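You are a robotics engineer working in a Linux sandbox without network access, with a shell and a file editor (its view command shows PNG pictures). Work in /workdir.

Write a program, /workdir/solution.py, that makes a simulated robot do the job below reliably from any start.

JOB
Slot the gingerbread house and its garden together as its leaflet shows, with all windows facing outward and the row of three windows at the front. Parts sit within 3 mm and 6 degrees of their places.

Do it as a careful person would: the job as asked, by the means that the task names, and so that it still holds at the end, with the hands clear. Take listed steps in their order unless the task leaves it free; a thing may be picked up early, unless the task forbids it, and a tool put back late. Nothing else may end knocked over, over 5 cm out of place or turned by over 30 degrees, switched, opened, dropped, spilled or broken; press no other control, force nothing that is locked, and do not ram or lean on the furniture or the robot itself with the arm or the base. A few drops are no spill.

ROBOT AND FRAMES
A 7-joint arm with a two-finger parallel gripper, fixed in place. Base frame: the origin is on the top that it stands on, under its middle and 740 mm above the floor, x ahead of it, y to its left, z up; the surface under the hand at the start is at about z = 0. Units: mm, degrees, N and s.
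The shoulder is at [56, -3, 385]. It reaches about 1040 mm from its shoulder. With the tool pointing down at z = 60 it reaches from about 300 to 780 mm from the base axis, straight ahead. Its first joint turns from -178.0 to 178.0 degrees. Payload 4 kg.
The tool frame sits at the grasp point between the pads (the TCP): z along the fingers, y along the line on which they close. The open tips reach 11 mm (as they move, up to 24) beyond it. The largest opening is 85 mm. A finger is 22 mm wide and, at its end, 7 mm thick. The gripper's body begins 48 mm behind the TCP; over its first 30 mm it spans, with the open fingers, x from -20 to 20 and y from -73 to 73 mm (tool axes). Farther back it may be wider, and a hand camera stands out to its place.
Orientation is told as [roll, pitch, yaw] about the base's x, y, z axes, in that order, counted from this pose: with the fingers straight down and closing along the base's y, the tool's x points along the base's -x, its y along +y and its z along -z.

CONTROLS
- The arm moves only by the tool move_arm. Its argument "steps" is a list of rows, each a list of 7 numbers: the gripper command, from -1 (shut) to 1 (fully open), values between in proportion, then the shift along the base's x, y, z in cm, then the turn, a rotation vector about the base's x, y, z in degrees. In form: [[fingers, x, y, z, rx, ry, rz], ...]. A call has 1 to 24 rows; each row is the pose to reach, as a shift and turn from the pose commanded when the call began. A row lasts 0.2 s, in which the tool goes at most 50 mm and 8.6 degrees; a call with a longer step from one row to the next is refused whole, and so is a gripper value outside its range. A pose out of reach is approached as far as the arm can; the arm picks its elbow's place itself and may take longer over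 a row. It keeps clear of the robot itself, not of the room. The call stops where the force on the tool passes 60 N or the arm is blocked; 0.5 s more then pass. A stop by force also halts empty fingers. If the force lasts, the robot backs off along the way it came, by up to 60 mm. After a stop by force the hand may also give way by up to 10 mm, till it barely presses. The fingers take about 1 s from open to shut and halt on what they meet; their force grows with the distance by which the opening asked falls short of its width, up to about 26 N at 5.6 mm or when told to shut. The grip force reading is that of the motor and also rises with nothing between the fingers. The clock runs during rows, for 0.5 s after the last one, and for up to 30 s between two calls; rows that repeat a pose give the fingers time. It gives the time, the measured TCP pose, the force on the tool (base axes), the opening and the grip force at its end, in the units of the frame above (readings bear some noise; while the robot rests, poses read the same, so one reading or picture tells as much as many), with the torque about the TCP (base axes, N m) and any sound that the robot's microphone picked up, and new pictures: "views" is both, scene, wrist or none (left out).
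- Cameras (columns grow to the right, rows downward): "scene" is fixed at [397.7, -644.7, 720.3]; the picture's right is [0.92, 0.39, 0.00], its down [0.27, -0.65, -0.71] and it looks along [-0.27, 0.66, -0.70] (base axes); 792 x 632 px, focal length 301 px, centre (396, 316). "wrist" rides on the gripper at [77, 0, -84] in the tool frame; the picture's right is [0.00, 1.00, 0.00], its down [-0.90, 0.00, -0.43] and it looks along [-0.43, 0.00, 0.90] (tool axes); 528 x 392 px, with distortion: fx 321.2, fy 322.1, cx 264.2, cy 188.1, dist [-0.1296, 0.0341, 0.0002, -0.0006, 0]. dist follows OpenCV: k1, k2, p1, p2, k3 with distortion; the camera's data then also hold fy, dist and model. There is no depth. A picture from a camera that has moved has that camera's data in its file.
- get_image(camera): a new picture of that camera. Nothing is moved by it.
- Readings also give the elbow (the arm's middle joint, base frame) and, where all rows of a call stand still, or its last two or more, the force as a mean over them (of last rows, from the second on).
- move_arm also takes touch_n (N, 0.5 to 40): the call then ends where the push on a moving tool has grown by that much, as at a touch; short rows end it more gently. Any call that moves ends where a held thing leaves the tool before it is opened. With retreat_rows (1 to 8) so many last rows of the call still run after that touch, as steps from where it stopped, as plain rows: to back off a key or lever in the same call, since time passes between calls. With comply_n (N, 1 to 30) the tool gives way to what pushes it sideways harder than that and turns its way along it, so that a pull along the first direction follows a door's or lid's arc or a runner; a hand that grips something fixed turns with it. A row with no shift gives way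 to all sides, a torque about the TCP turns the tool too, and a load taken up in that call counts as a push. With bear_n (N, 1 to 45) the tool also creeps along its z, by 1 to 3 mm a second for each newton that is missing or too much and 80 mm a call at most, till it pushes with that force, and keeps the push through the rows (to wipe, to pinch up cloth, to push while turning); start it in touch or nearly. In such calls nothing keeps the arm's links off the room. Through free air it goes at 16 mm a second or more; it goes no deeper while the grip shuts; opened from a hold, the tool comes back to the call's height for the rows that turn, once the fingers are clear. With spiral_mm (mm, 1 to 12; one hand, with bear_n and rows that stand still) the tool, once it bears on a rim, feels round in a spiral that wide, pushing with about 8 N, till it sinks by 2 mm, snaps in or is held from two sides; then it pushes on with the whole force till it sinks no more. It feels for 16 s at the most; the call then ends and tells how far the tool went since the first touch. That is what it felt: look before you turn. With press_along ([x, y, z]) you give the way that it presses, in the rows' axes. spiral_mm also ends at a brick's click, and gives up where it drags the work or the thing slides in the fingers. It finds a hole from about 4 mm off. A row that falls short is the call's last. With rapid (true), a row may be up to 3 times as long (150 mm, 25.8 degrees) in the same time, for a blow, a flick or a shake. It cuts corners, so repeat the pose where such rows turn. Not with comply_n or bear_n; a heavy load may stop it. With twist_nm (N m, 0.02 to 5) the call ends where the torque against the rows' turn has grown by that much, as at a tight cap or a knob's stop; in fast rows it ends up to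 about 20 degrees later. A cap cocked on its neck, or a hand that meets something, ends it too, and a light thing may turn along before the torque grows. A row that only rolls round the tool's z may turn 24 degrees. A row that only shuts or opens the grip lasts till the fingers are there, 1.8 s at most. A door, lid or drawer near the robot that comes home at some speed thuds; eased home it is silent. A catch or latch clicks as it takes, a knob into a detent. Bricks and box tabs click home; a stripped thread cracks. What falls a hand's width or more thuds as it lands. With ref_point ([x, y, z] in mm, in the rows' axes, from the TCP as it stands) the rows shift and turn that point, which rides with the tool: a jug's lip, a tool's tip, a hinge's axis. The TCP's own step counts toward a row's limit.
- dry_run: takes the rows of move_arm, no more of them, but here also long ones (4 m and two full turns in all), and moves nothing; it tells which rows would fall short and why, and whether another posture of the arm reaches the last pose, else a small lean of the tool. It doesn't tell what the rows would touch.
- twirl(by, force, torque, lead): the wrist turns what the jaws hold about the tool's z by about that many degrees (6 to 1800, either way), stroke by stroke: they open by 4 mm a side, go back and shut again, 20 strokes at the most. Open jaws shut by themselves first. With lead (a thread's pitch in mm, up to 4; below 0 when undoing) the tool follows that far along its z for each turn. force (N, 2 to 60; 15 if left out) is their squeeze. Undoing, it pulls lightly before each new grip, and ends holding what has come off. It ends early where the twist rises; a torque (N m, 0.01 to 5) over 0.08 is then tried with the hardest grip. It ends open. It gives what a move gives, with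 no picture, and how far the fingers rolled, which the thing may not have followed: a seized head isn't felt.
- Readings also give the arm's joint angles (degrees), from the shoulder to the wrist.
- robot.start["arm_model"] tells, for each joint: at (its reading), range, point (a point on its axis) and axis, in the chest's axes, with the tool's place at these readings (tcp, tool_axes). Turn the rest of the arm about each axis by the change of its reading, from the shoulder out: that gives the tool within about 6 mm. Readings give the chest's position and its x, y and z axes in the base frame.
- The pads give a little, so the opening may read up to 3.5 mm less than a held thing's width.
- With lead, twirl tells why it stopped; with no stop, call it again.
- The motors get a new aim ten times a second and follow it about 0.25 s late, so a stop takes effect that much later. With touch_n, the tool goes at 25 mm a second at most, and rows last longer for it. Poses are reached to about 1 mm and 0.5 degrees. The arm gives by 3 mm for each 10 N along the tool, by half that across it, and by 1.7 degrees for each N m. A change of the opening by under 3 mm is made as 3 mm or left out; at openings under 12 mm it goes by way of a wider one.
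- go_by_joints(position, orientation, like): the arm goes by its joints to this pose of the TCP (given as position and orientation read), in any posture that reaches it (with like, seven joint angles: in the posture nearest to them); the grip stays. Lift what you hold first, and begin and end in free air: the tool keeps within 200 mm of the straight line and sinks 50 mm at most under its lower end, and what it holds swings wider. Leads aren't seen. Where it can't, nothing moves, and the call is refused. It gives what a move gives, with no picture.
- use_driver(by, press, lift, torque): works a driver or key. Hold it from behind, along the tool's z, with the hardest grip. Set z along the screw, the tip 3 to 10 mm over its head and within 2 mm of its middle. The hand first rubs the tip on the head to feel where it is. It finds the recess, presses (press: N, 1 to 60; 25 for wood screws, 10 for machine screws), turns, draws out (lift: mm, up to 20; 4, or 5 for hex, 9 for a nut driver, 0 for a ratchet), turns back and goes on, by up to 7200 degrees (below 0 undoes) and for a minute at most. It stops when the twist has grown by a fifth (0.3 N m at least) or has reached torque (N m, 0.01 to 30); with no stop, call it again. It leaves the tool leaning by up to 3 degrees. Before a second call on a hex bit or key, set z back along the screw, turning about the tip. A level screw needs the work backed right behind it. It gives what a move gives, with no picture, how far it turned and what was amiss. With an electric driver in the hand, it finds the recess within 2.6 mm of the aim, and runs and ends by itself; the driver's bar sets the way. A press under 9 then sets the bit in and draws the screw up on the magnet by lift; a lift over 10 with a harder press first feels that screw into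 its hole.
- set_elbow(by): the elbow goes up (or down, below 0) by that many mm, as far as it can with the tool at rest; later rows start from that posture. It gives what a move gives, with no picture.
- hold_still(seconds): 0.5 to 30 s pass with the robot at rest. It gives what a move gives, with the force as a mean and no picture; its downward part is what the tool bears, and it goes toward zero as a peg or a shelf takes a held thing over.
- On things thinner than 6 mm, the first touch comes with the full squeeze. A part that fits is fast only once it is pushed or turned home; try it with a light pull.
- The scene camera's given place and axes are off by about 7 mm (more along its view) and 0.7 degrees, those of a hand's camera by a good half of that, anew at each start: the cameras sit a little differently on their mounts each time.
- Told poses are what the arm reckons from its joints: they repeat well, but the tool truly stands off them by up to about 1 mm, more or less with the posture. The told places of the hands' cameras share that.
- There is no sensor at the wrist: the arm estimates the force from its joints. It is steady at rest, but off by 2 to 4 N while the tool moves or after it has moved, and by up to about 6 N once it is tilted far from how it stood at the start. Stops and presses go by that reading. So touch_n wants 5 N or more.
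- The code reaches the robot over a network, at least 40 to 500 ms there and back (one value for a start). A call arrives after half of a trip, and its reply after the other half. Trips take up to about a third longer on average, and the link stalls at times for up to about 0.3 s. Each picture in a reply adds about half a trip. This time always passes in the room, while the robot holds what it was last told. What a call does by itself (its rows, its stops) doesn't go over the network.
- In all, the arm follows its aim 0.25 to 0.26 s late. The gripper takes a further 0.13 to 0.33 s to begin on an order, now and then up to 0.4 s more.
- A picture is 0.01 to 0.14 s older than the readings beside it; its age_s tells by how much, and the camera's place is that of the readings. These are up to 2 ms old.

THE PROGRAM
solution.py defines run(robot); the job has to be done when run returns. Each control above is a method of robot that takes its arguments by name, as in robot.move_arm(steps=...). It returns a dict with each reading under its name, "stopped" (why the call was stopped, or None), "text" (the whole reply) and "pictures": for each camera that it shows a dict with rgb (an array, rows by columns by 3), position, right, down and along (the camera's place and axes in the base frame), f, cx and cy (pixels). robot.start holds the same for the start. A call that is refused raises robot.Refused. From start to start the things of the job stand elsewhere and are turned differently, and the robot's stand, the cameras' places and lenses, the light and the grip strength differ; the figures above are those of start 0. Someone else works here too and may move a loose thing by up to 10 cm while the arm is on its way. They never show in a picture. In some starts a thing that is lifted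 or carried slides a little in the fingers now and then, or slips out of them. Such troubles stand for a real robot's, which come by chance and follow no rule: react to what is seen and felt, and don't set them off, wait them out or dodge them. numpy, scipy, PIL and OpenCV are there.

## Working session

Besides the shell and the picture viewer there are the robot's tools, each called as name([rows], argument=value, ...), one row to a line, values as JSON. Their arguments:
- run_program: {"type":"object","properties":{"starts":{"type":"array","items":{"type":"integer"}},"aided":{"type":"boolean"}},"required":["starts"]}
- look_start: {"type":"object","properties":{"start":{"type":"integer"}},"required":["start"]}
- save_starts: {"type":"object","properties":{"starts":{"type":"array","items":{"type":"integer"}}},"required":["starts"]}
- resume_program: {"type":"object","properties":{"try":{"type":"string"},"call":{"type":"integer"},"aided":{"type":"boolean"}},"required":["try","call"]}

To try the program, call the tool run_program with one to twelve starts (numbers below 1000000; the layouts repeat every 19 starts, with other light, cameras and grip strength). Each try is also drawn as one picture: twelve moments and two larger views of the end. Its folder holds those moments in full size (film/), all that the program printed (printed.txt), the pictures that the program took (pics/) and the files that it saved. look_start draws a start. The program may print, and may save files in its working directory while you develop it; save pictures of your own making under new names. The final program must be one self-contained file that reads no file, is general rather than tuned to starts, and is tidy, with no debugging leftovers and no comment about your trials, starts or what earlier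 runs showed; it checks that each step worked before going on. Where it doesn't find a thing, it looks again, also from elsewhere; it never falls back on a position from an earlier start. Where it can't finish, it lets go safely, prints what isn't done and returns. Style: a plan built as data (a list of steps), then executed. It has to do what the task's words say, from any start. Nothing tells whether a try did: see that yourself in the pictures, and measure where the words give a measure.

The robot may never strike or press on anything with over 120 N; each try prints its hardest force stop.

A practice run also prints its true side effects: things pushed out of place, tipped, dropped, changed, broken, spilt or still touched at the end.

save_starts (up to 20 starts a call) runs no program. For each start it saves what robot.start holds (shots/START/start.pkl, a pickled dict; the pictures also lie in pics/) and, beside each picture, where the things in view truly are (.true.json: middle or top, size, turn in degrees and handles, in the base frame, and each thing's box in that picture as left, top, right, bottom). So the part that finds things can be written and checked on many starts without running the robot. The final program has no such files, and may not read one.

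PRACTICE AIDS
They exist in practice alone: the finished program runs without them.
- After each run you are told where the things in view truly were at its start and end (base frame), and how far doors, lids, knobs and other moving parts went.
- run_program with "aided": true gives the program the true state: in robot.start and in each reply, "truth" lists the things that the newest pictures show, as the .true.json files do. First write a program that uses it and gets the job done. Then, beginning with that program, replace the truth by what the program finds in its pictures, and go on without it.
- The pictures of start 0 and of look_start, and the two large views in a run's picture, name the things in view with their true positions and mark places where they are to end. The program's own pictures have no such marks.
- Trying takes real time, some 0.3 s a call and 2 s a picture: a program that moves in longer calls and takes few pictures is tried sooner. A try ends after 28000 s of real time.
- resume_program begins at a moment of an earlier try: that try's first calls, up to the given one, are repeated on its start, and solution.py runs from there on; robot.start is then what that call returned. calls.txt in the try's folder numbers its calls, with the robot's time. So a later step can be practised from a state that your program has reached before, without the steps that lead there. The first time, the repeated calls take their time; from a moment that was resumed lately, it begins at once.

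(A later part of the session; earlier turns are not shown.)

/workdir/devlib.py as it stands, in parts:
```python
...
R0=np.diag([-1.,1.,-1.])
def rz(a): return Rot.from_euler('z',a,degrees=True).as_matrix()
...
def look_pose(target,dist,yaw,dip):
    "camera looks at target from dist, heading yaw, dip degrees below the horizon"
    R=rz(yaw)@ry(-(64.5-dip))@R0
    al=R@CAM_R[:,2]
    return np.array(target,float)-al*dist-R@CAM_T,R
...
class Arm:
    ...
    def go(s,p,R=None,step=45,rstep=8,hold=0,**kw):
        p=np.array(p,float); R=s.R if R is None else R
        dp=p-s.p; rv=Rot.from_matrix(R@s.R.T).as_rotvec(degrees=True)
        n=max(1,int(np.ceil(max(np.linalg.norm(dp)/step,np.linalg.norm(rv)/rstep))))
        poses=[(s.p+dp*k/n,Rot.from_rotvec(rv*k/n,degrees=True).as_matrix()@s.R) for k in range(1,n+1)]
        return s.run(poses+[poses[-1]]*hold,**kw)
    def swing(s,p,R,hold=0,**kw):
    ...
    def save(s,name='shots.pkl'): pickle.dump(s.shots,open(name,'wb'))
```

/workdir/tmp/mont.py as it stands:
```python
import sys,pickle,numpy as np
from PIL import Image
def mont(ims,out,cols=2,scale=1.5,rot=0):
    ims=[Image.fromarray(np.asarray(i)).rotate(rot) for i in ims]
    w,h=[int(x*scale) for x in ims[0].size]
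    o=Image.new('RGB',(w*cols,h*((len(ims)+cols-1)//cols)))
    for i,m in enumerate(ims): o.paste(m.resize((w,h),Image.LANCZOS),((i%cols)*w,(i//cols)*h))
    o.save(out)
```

View /workdir/tmp/l1.png

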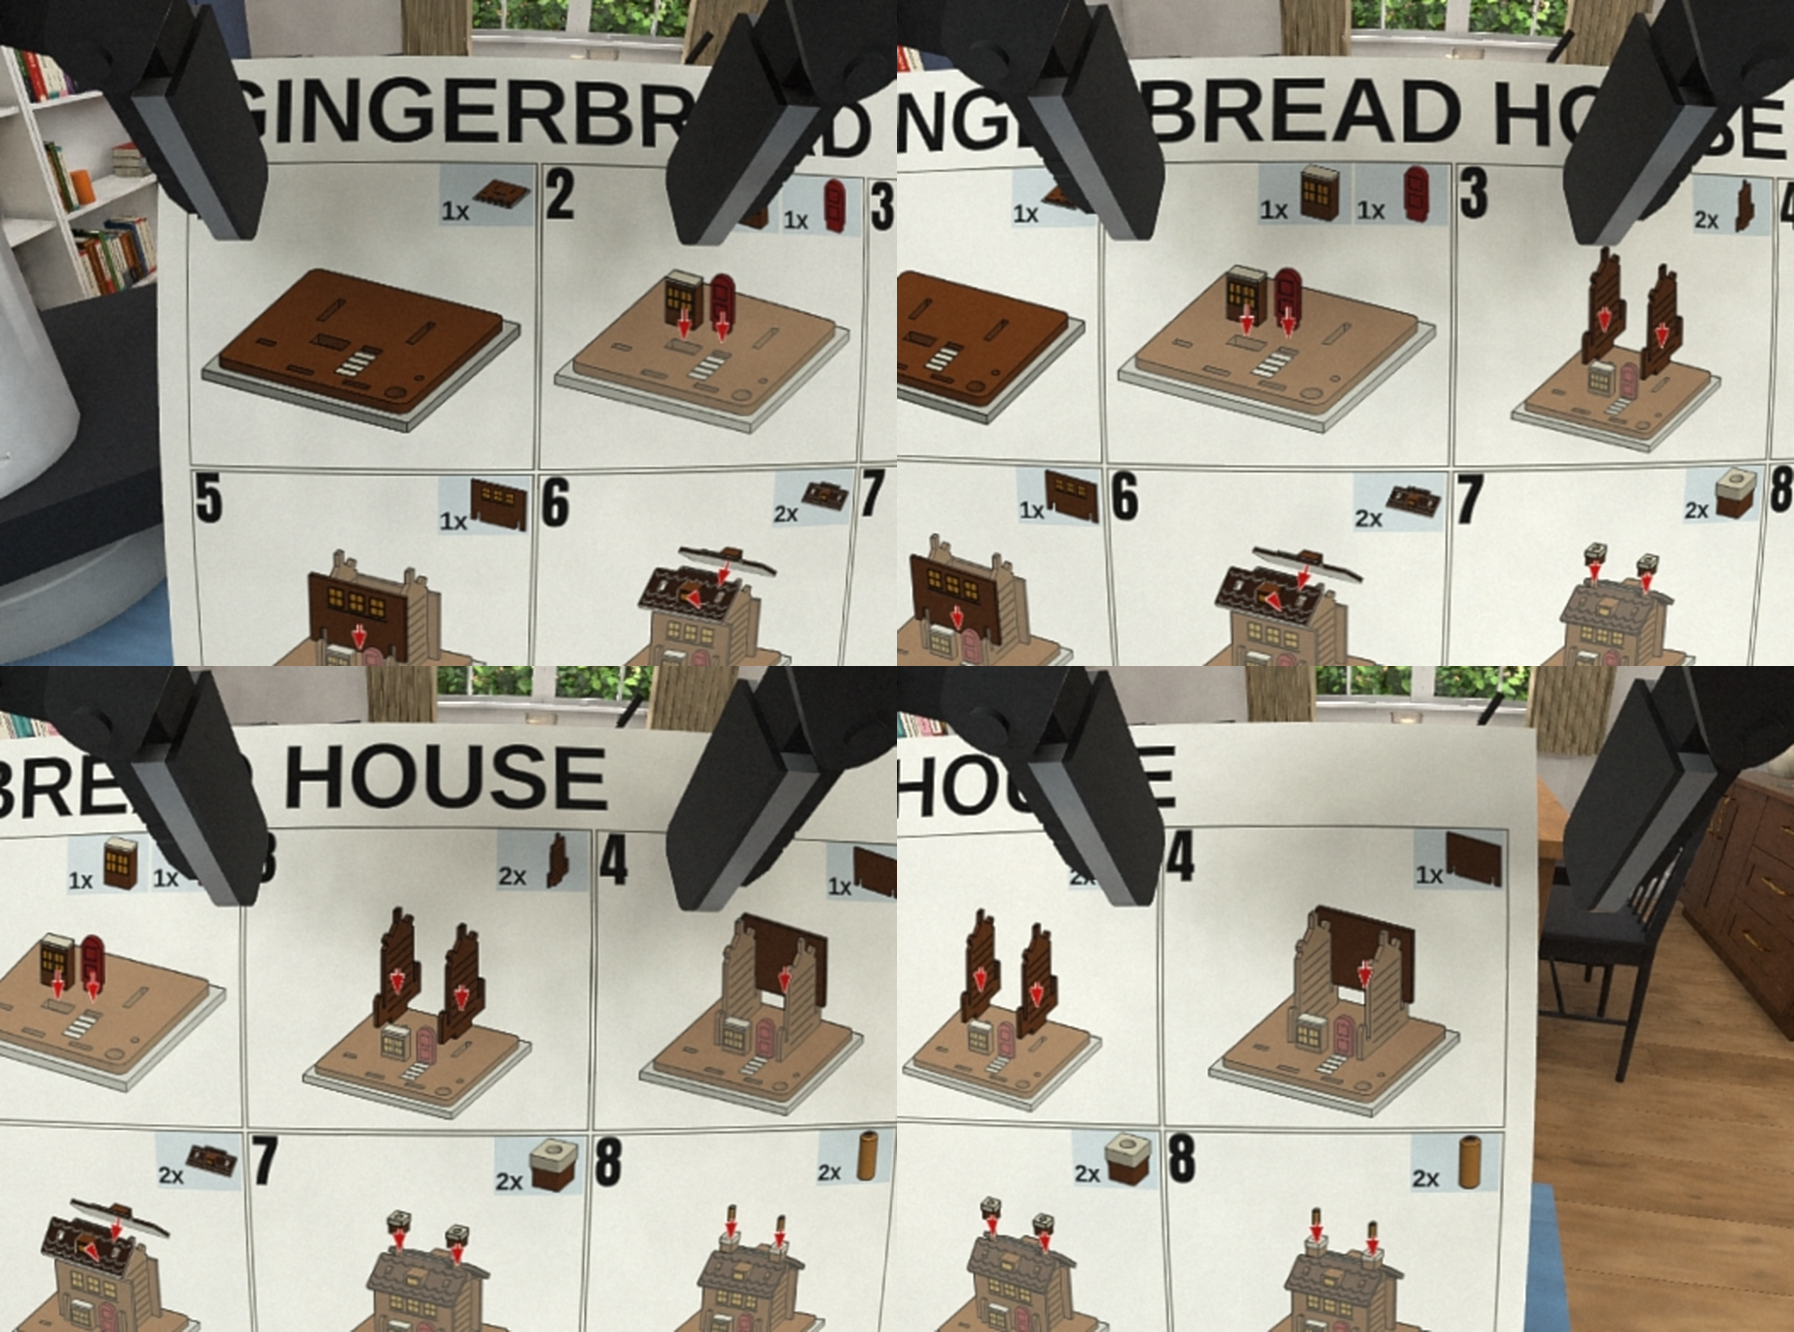

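View /workdir/tmp/l2.png

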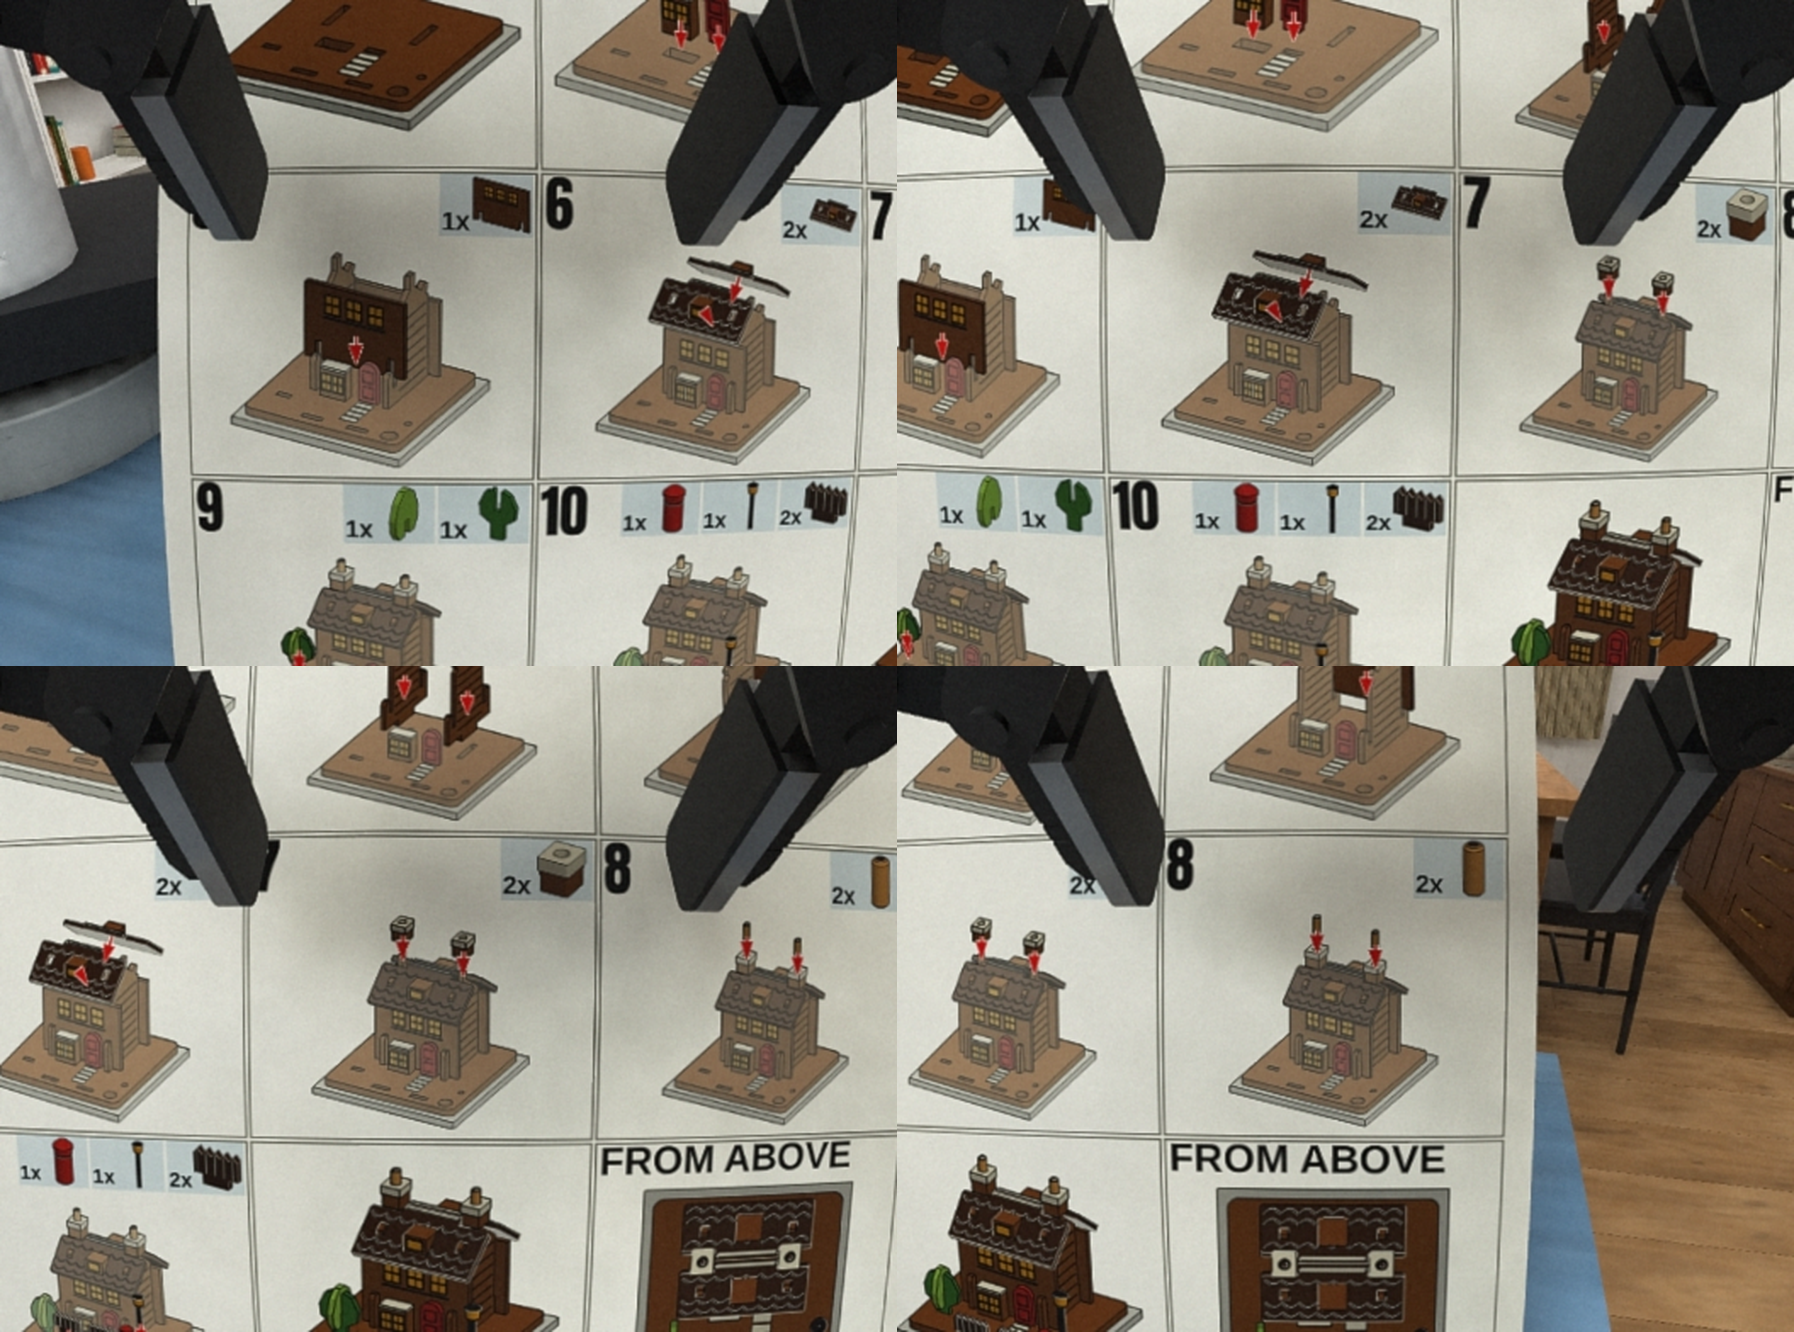

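View /workdir/tmp/l3.png

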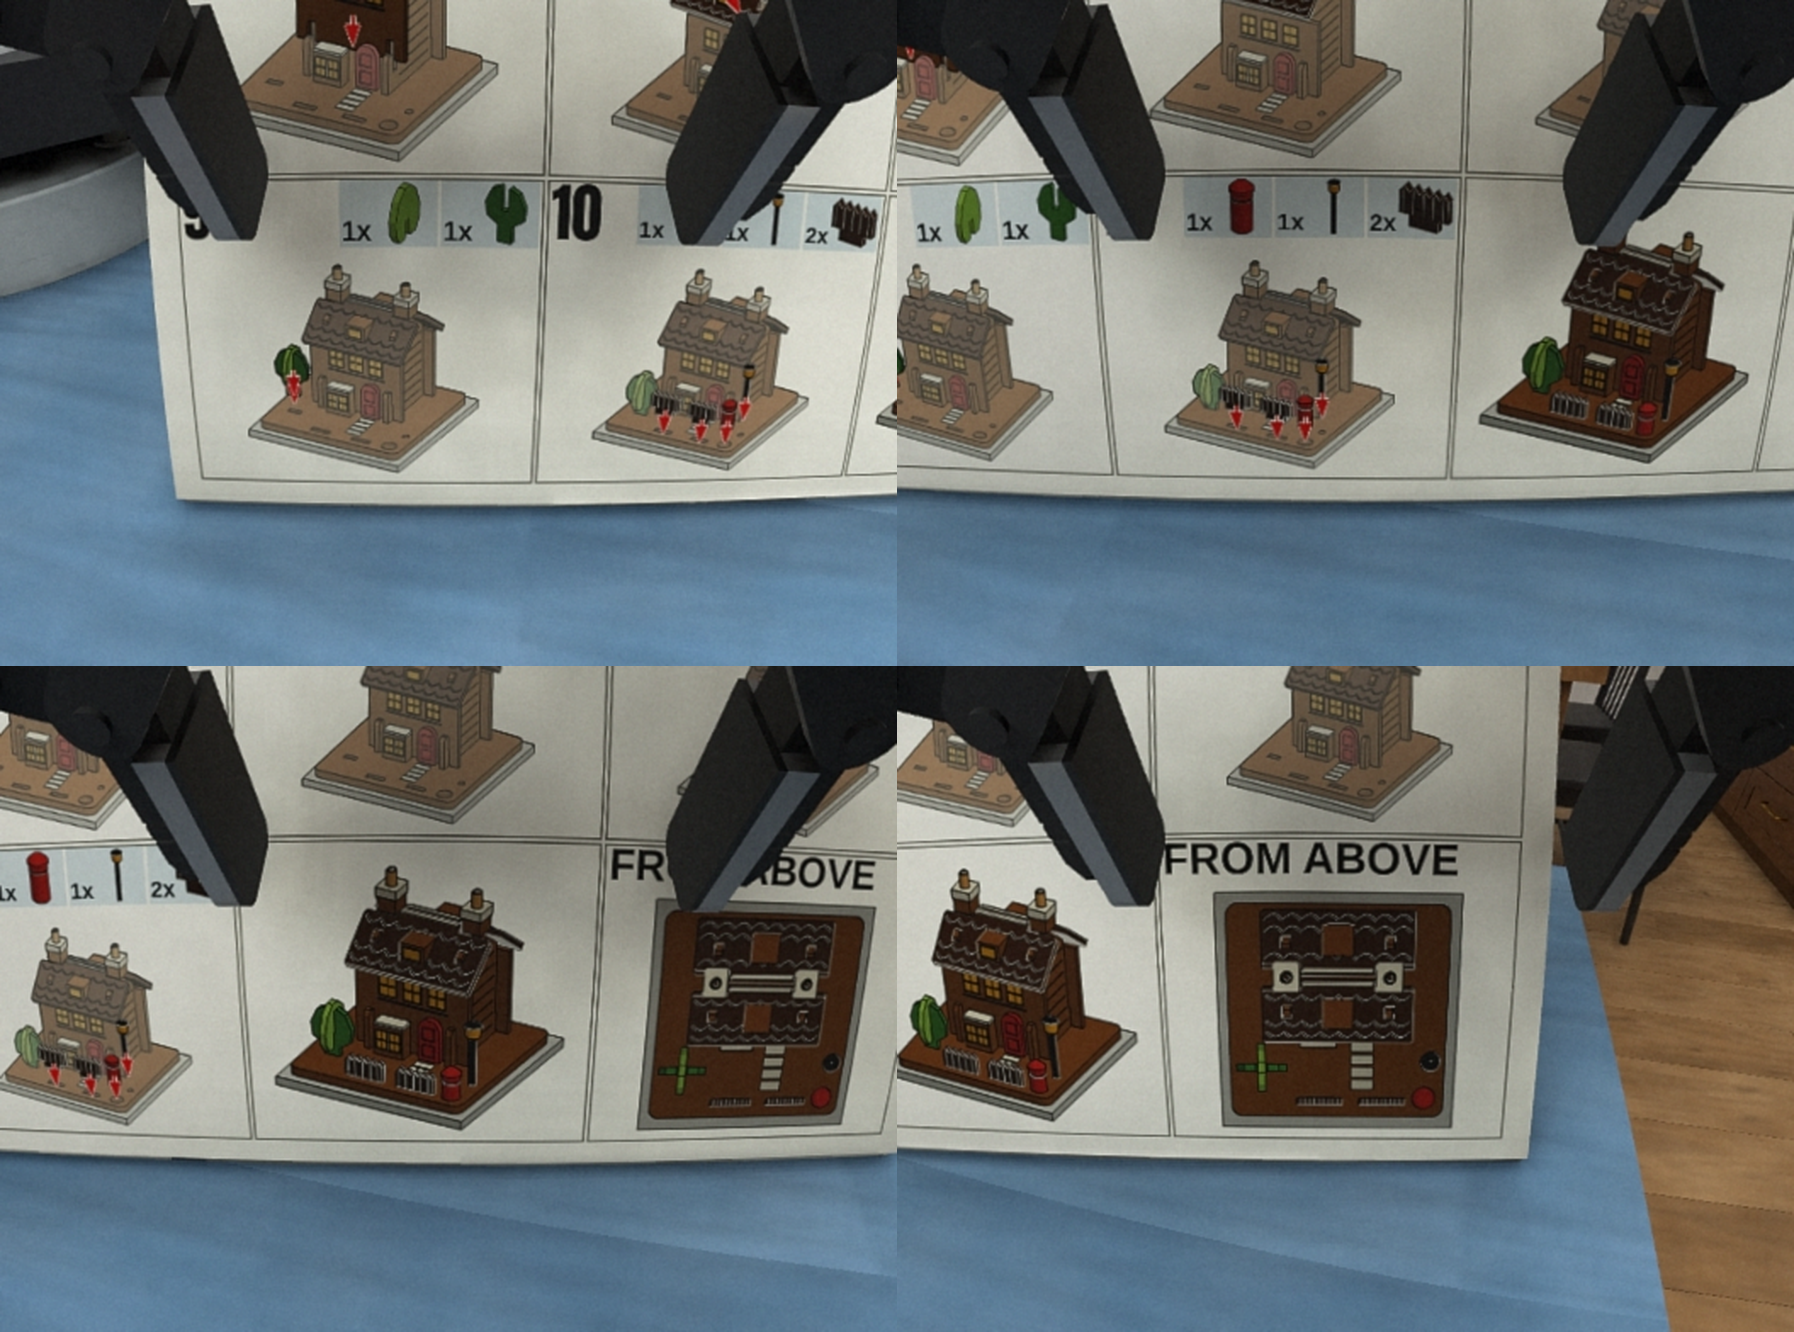

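```bash
cd /workdir; cat > tmp/ex2.py <<'E'
def run(robot):
    a=Arm(robot)
    a.go(a.p+[0,0,70])
    B=np.array([454,-160,24.]); RB=rz(49)
    def look(t,d,yaw,dip,sw=False):
        p,R=look_pose(t,d,yaw,dip)
        if sw:
            a.go([a.p[0],a.p[1],max(a.p[2],300)],quiet=True)
            a.swing([p[0],p[1],max(p[2],300)],R,quiet=True)
        a.swing(p,R,views='wrist',hold=2)
    # base 0-3 overall
    for yaw in (49,139,229,290):
        look(B,300,yaw,80,True)
    # base closeups 4-11
    for yaw in (139,49):
        for i,(x,y) in enumerate(((-55,-55),(55,-55),(55,55),(-55,55))):
            look(B+RB@[x,y,0],165,yaw,80,i==0)
    # rack from front 12..
    RK=rz(47)
    for i,(t,d,dip) in enumerate((([212,-523,24],150,30),([350,-377,39],150,30),([189,-438,50],160,35),([264,-358,40],160,35),([106,-395,70],200,35),([216,-279,70],200,35),([39,-328,130],200,25),([146,-215,130],200,25))):
        look(t,d,137,dip,i==0)
    # from above 20..
    look([160,-340,100],330,137,80,True)
    look([260,-430,40],260,137,80,True)
    look([160,-340,100],330,47,60,True)
    look([160,-340,100],330,227,60,True)
    # loose 24..
    for yaw,dip in ((45,85),(135,85),(135,45),(225,45),(90,40)):
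        look([573,61,10],190,yaw,dip,True)
    for yaw,dip in ((100,85),(140,35),(200,35),(270,35)):
        look([641,-13,20],150,yaw,dip,True)
    for yaw,dip in ((110,85),(110,35),(200,35),(290,35)):
        look([714,140,30],150,yaw,dip,True)
    for yaw,dip in ((110,85),(170,30),(260,30)):
        look([607,255,60],190,yaw,dip,True)
    a.save()
E
cat devlib.py tmp/ex2.py > solution.py
```

```text
(no output)
```

run_program(starts=[1])

```text
start 1: the program ran to its end; ended at 179 s after 95 calls; force stops 0; side effects: none; picture: runs/005_start1/film.png
truly, at the start (base frame, mm): gingerbread base middle [454.0, -160.0, 12.0], turned 49.0 degrees; gingerbread gable middle [39.0, -328.0, 95.0], turned 47.0 degrees; gingerbread gable middle [146.0, -215.0, 95.0], turned 47.0 degrees; gingerbread front wall middle [106.0, -395.0, 60.0], turned 47.0 degrees; gingerbread back wall middle [216.0, -279.0, 60.0], turned 47.0 degrees; gingerbread roof middle [573.0, 61.0, 14.0], turned 45.0 degrees; chimney stack middle [641.0, -13.0, 15.0], turned 53.0 degrees; wafer chimney pot middle [691.0, 23.0, 15.0], turned -28.0 degrees; biscuit railing middle [212.0, -523.0, 24.0], turned 47.0 degrees; gingerbread roof middle [507.0, 157.0, 14.0], turned 50.0 degrees; chimney stack middle [709.0, -71.0, 15.0], turned -143.0 degrees; wafer chimney pot middle [722.0, 66.0, 15.0], turned 48.0 degrees; biscuit railing middle [281.0, -450.0, 24.0], turned 47.0 degrees; iced biscuit door middle [350.0, -377.0, 39.0], turned 47.0 degrees; gingerbread bay window middle [714.0, 140.0, 28.0], turned -160.0 degrees; tree trunk biscuit middle [189.0, -438.0, 43.0], turned 47.0 degrees
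truly, at the end (base frame, mm): gingerbread base middle [454.0, -160.0, 12.0], turned 49.0 degrees; gingerbread gable middle [39.0, -328.0, 95.0], turned 47.0 degrees; gingerbread gable middle [146.0, -215.0, 95.0], turned 47.0 degrees; gingerbread front wall middle [106.0, -395.0, 60.0], turned 47.0 degrees; gingerbread back wall middle [216.0, -279.0, 60.0], turned 47.0 degrees; gingerbread roof middle [573.0, 61.0, 14.0], turned 45.0 degrees; chimney stack middle [641.0, -13.0, 15.0], turned 53.0 degrees; wafer chimney pot middle [691.0, 23.0, 15.0], turned -28.0 degrees; biscuit railing middle [212.0, -523.0, 24.0], turned 47.0 degrees; gingerbread roof middle [507.0, 157.0, 14.0], turned 50.0 degrees; chimney stack middle [709.0, -71.0, 15.0], turned -143.0 degrees; wafer chimney pot middle [722.0, 66.0, 15.0], turned 48.0 degrees; biscuit railing middle [281.0, -450.0, 24.0], turned 47.0 degrees; iced biscuit door middle [350.0, -377.0, 39.0], turned 47.0 degrees; gingerbread bay window middle [714.0, 140.0, 28.0], turned -160.0 degrees; tree trunk biscuit middle [189.0, -438.0, 43.0], turned 47.0 degrees
nd 1.0 degrees)']
at [703.9 167.8  73.8] [ -0.   20.5 110. ] -> [703.5, 168.0, 73.5] [-0.1, 20.5, 109.8] [30.2, 70.5, 17.0, 52.0, 5.2, 59.9, -97.0] [0.2, 2.1, -1.5] 85.2
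at [719.  126.3  80.8] [ -0.  -29.5 110. ] -> [718.9, 126.5, 80.6] [-0.1, -29.5, 110.2] [-2.3, 80.6, -4.0, 28.9, -23.6, 82.6, -62.9] [-0.4, 0.9, 0.8] 85.2
STOP None ['out of reach, approached as far as the arm can: row 1 (row 1: joint 4 at its end (1 is at the shoulder); short by 2.0 mm and 7.0 degrees)']
STOP None ['out of reach, approached as far as the arm can: row 1 (row 1: joint 4 at its end (1 is at the shoulder); short by 16.0 mm and 7.0 degrees)']
at [717.3 126.7 297.8] [-1.000e-01 -2.950e+01  1.112e+02] -> [717.3, 126.7, 297.8] [-0.1, -29.5, 111.2] [-1.4, 74.8, -4.6, 2.3, -24.9, 112.1, -76.7] [0.1, 0.8, 1.0] 85.2
STOP None ['out of reach, approached as far as the arm can: row 1 (row 1: joint 4 at its end (1 is at the shoulder); short by 1.0 mm and 7.0 degrees)']
STOP None ['out of reach, approached as far as the arm can: row 1 (row 1: joint 4 at its end (1 is at the shoulder); short by 9.0 mm and 7.0 degrees)']
at [716.3 126.7 299.1] [ -0.4 -29.4 112.2] -> [716.3, 126.7, 299.1] [-0.4, -29.4, 112.2] [-1.3, 75.1, -4.6, 1.1, -25.0, 113.0, -76.2] [-0.5, 1.2, 1.1] 85.2
at [598.1 279.5 143.6] [ -0.   20.5 110. ] -> [598.1, 279.7, 142.9] [0.0, 20.5, 110.1] [46.5, 60.4, 21.3, 62.8, 1.6, 64.0, -105.5] [-1.3, 0.7, -1.9] 85.2
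STOP None ['out of reach, approached as far as the arm can: row 9 (row 9: joint 6 at its end (1 is at the shoulder); short by 7.0 mm and 8.0 degrees)']
STOP None ['out of reach, approached as far as the arm can: row 1 (row 1: joint 4, 6 at its end (1 is at the shoulder); short by 21.0 mm and 3.0 degrees)']
at [642.8 254.  277.2] [ -0.3 -20.7 155.4] -> [642.8, 254.0, 277.2] [-0.3, -20.7, 155.4] [16.6, 74.9, -11.6, 2.4, -4.2, 117.4, -47.2] [0.3, 0.9, 0.9] 85.2
STOP None ['out of reach, approached as far as the arm can: row 1 (row 1: joint 4, 6 at its end (1 is at the shoulder); short by 19.0 mm and 0.0 degrees)']
STOP None ['out of reach, approached as far as the arm can: row 1 (row 1: joint 4, 6 at its end (1 is at the shoulder); short by 4.0 mm and 8.0 degrees)']
STOP None ['out of reach, approached as far as the arm can: row 1 (row 1: joint 4, 6 at its end (1 is at the shoulder); short by 11.0 mm and 7.0 degrees)']
at [641.4 254.6 280.2] [ -0.4 -20.6 155.9] -> [641.4, 254.6, 280.2] [-0.4, -20.6, 155.9] [16.8, 75.0, -11.5, 1.6, -4.2, 118.2, -46.9] [0.5, -0.3, 0.0] 85.2
```

```bash
cd /workdir; python3 -c "
import sys;sys.path.insert(0,'tmp')
from mont import *
S=pickle.load(open('runs/005_start1/shots.pkl','rb'))
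I=[s['pictures']['wrist']['rgb'] for s in S];print(len(I))
mont(I[:2]+I[4:8],'tmp/l1.png',3,1.15,180)
mont(I[12:21],'tmp/l2.png',3,1.15,180)
mont(I[22:34],'tmp/l3.png',3,1.1,180)
"
```

```text
Traceback (most recent call last):
  File "<string>", line 5, in <module>
    I=[s['pictures']['wrist']['rgb'] for s in S];print(len(I))
       ~~~~~~~~~~~~~^^^^^^^^^
KeyError: 'wrist'
```

View /workdir/tmp/l1.png

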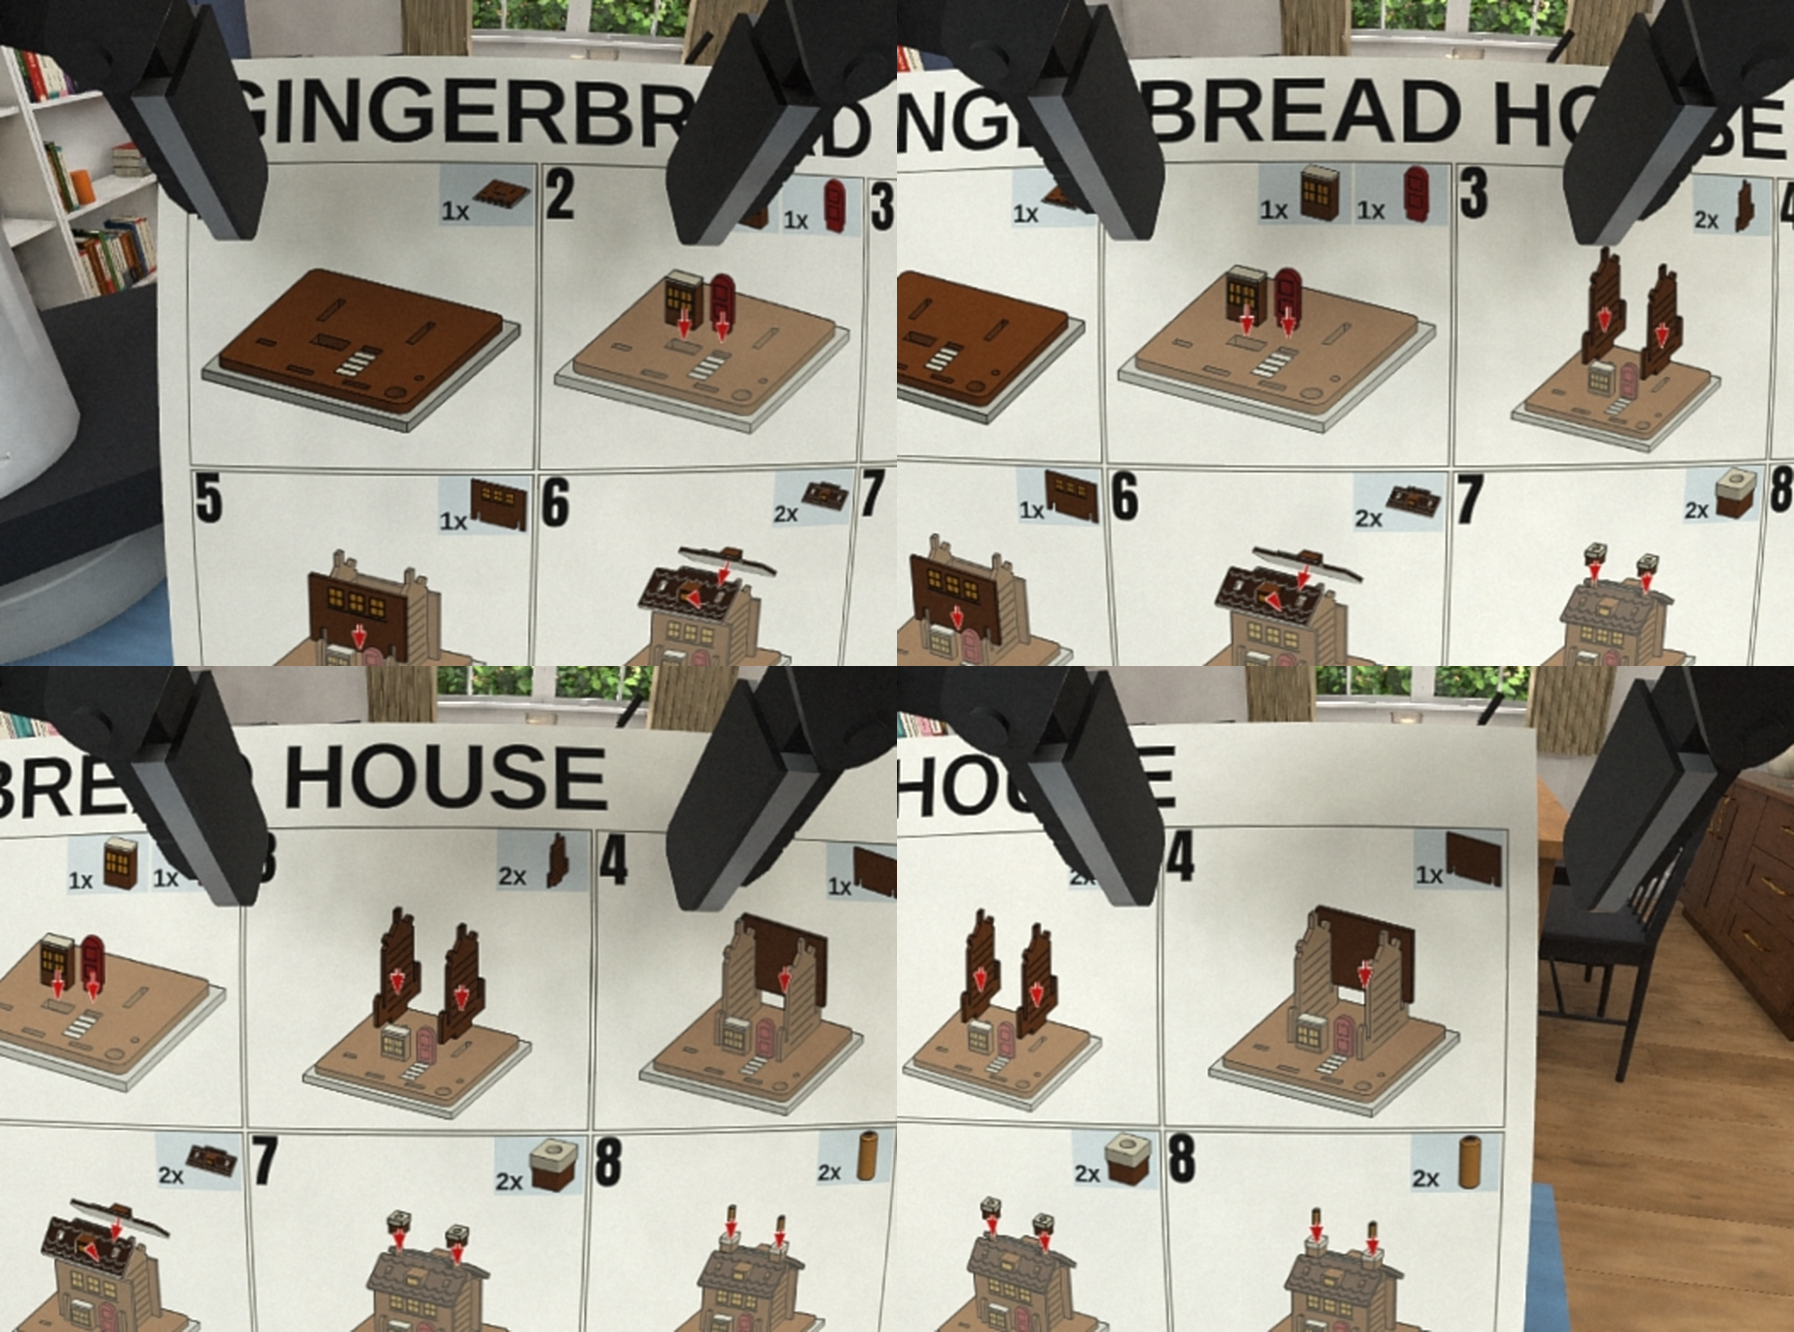

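View /workdir/tmp/l2.png

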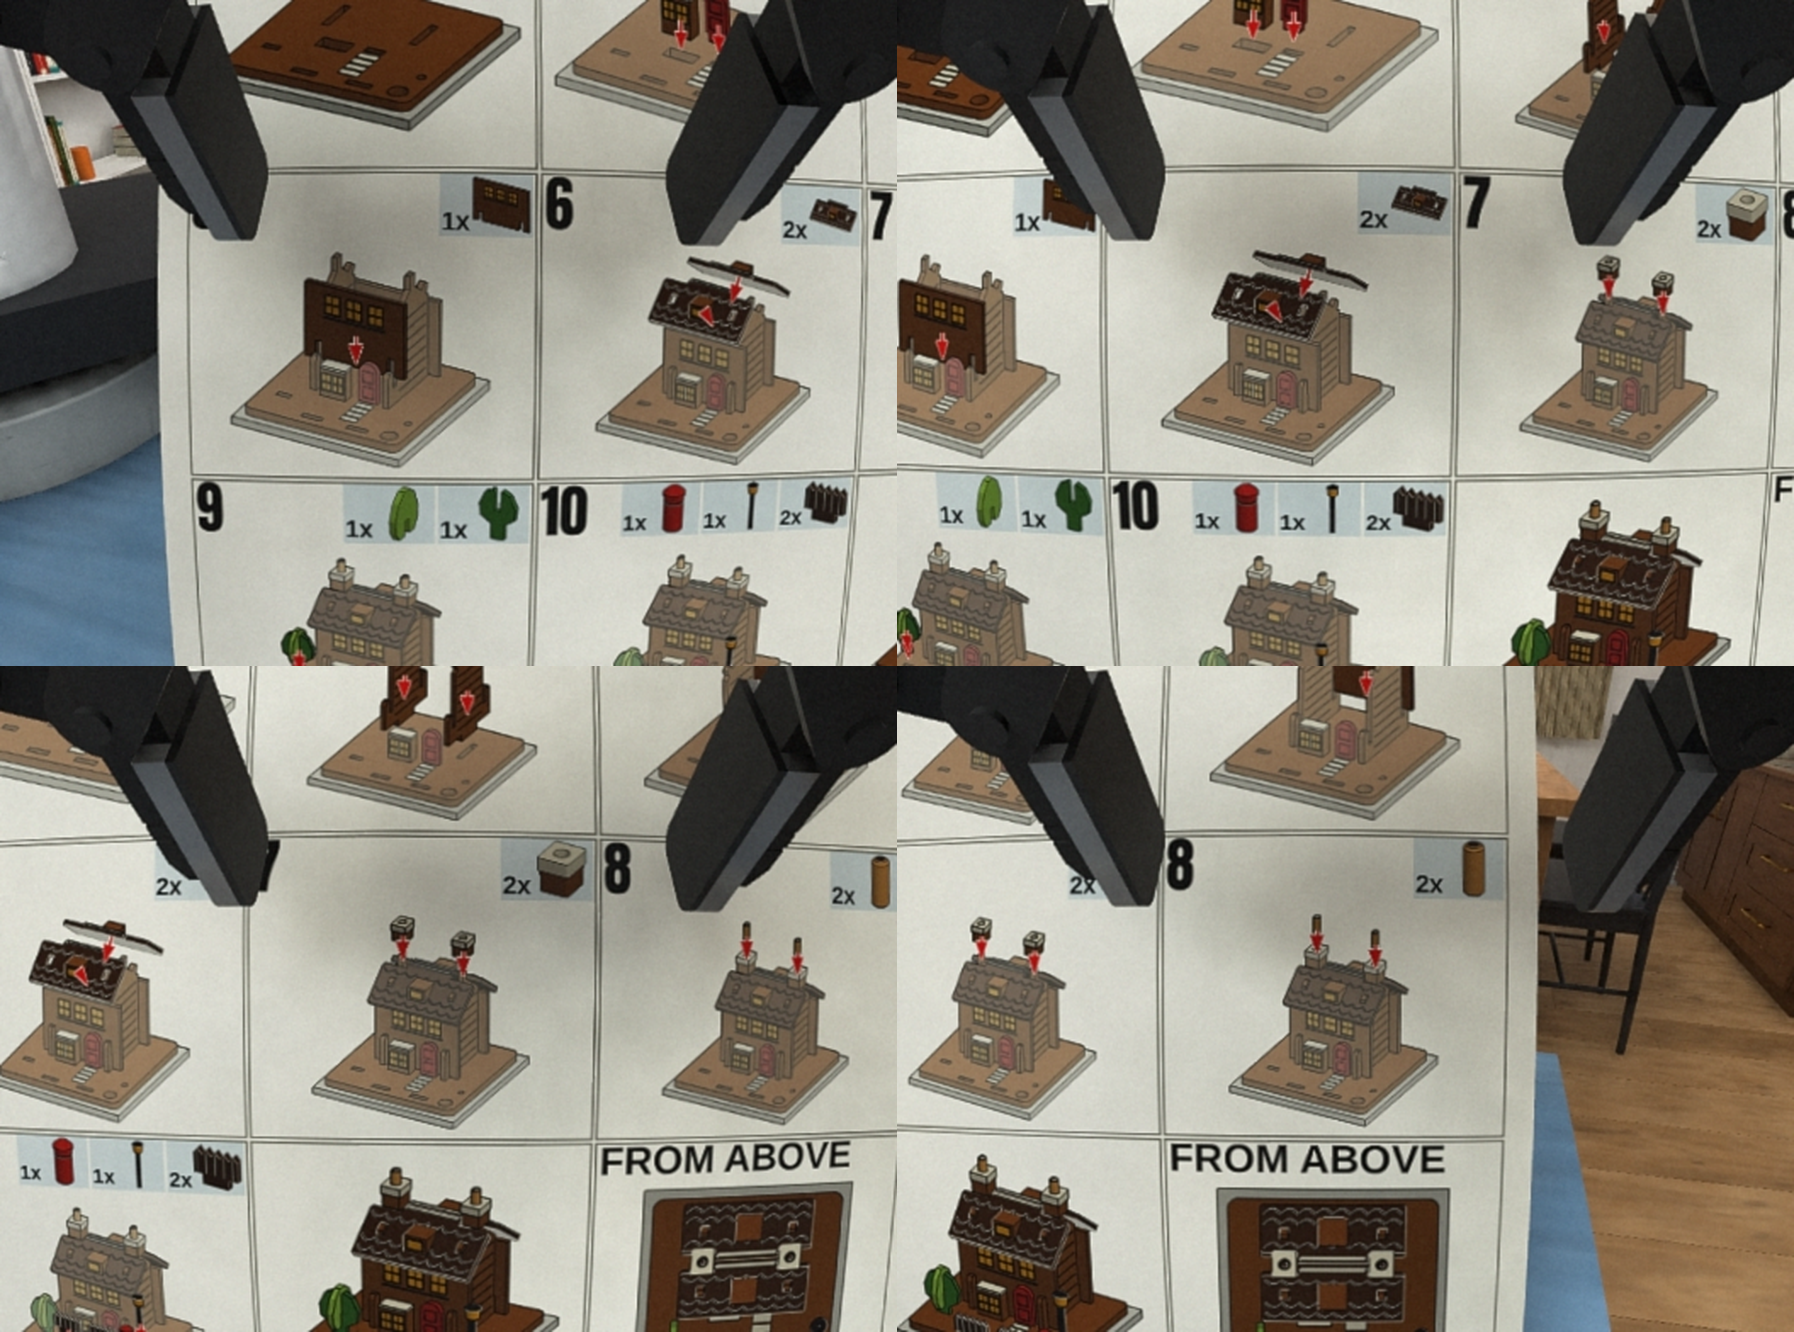

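View /workdir/tmp/l3.png

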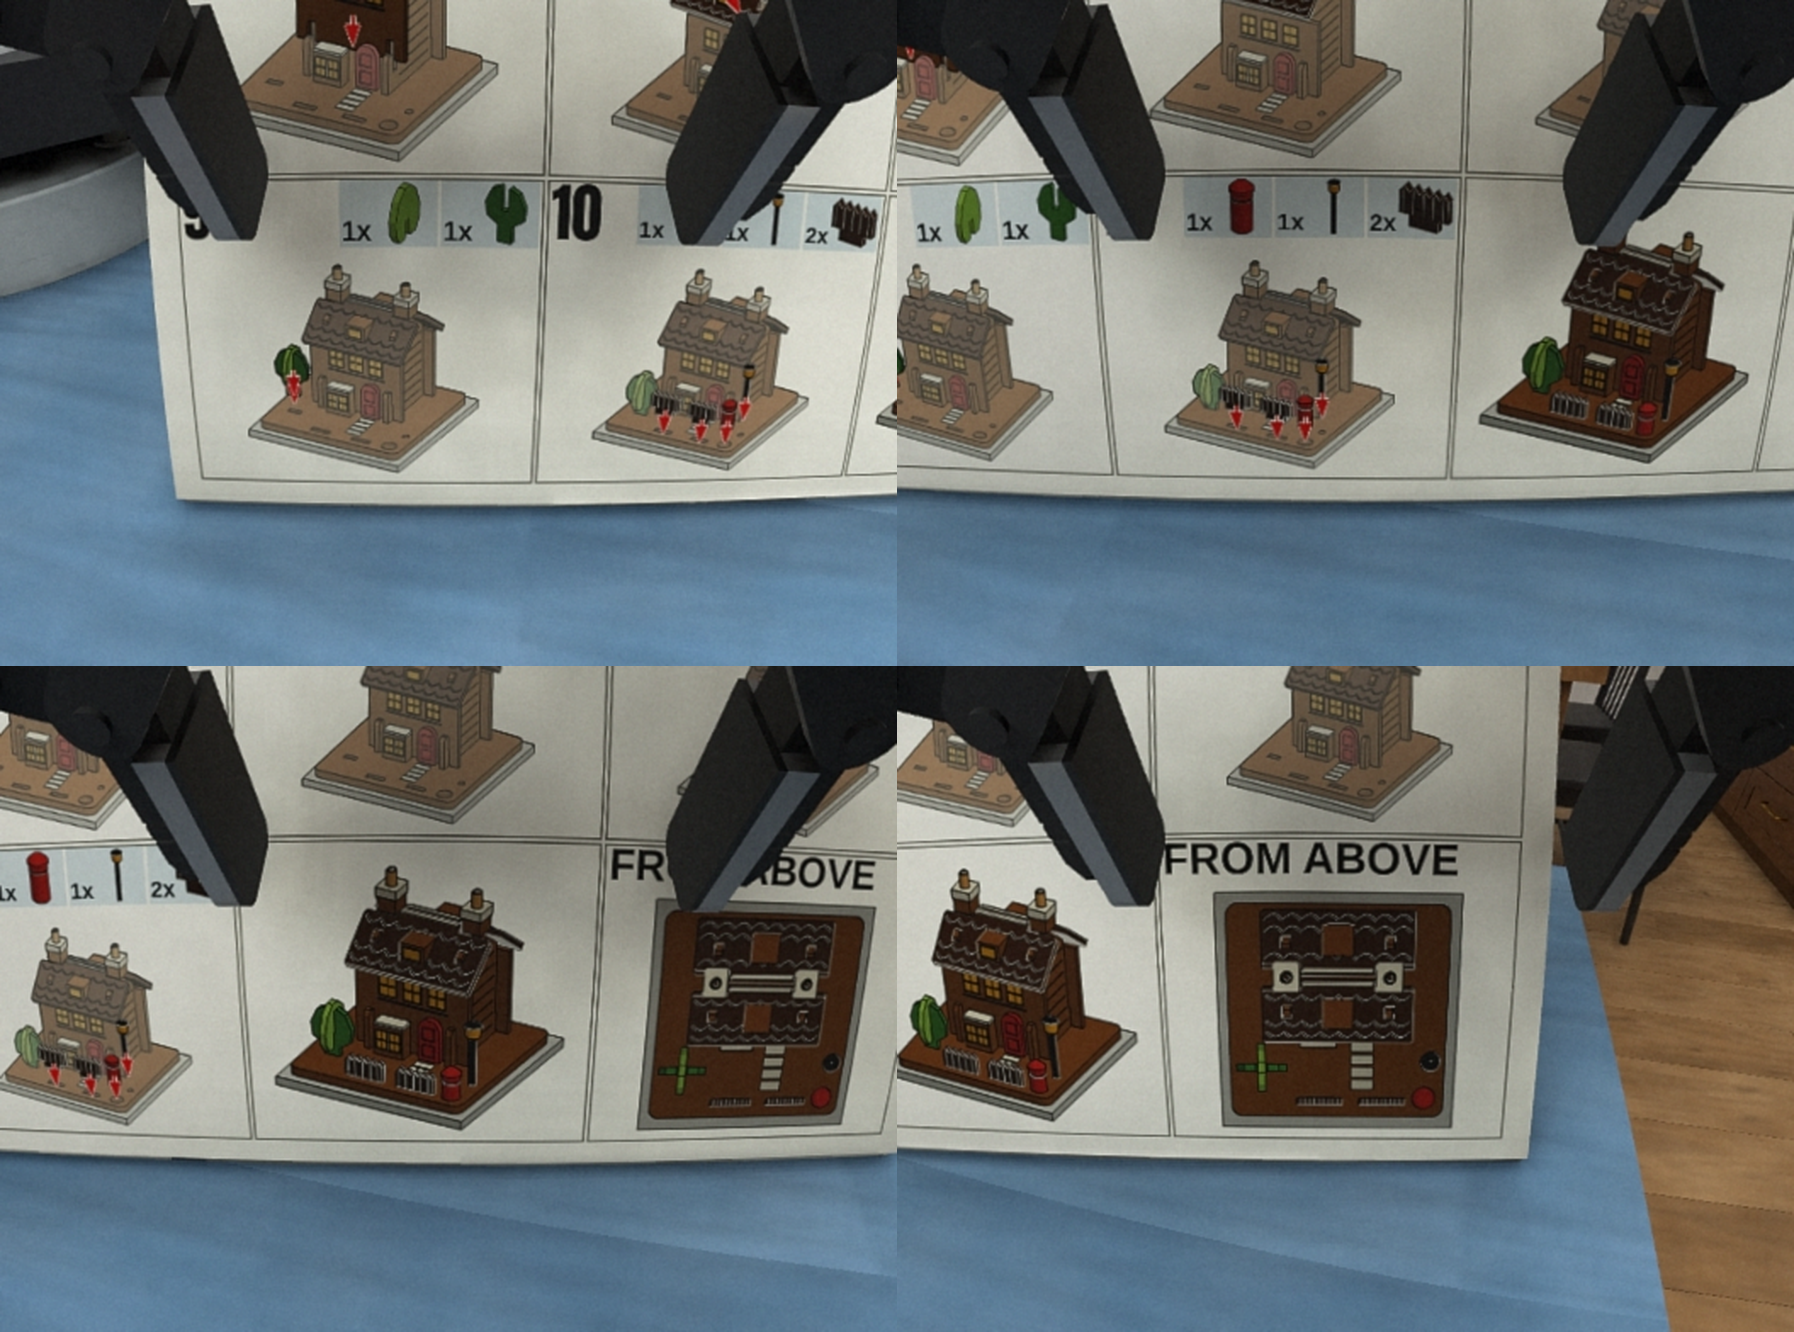

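```bash
cd /workdir
python3 -c "
import sys;sys.path.insert(0,'tmp')
from mont import *
S=pickle.load(open('runs/005_start1/shots.pkl','rb'))
I=[s['pictures']['wrist']['rgb'] if s['pictures'] else np.zeros((392,528,3),'u1') for s in S];print(len(I),[i for i,s in enumerate(S) if not s['pictures']])
mont(I[:2]+I[4:6],'tmp/m1.png',2,1.3,180)
mont(I[12:21],'tmp/m2.png',3,1.15,180)
mont(I[24:37],'tmp/m3.png',4,.95,180)
"
```

```text
40 [36]
```

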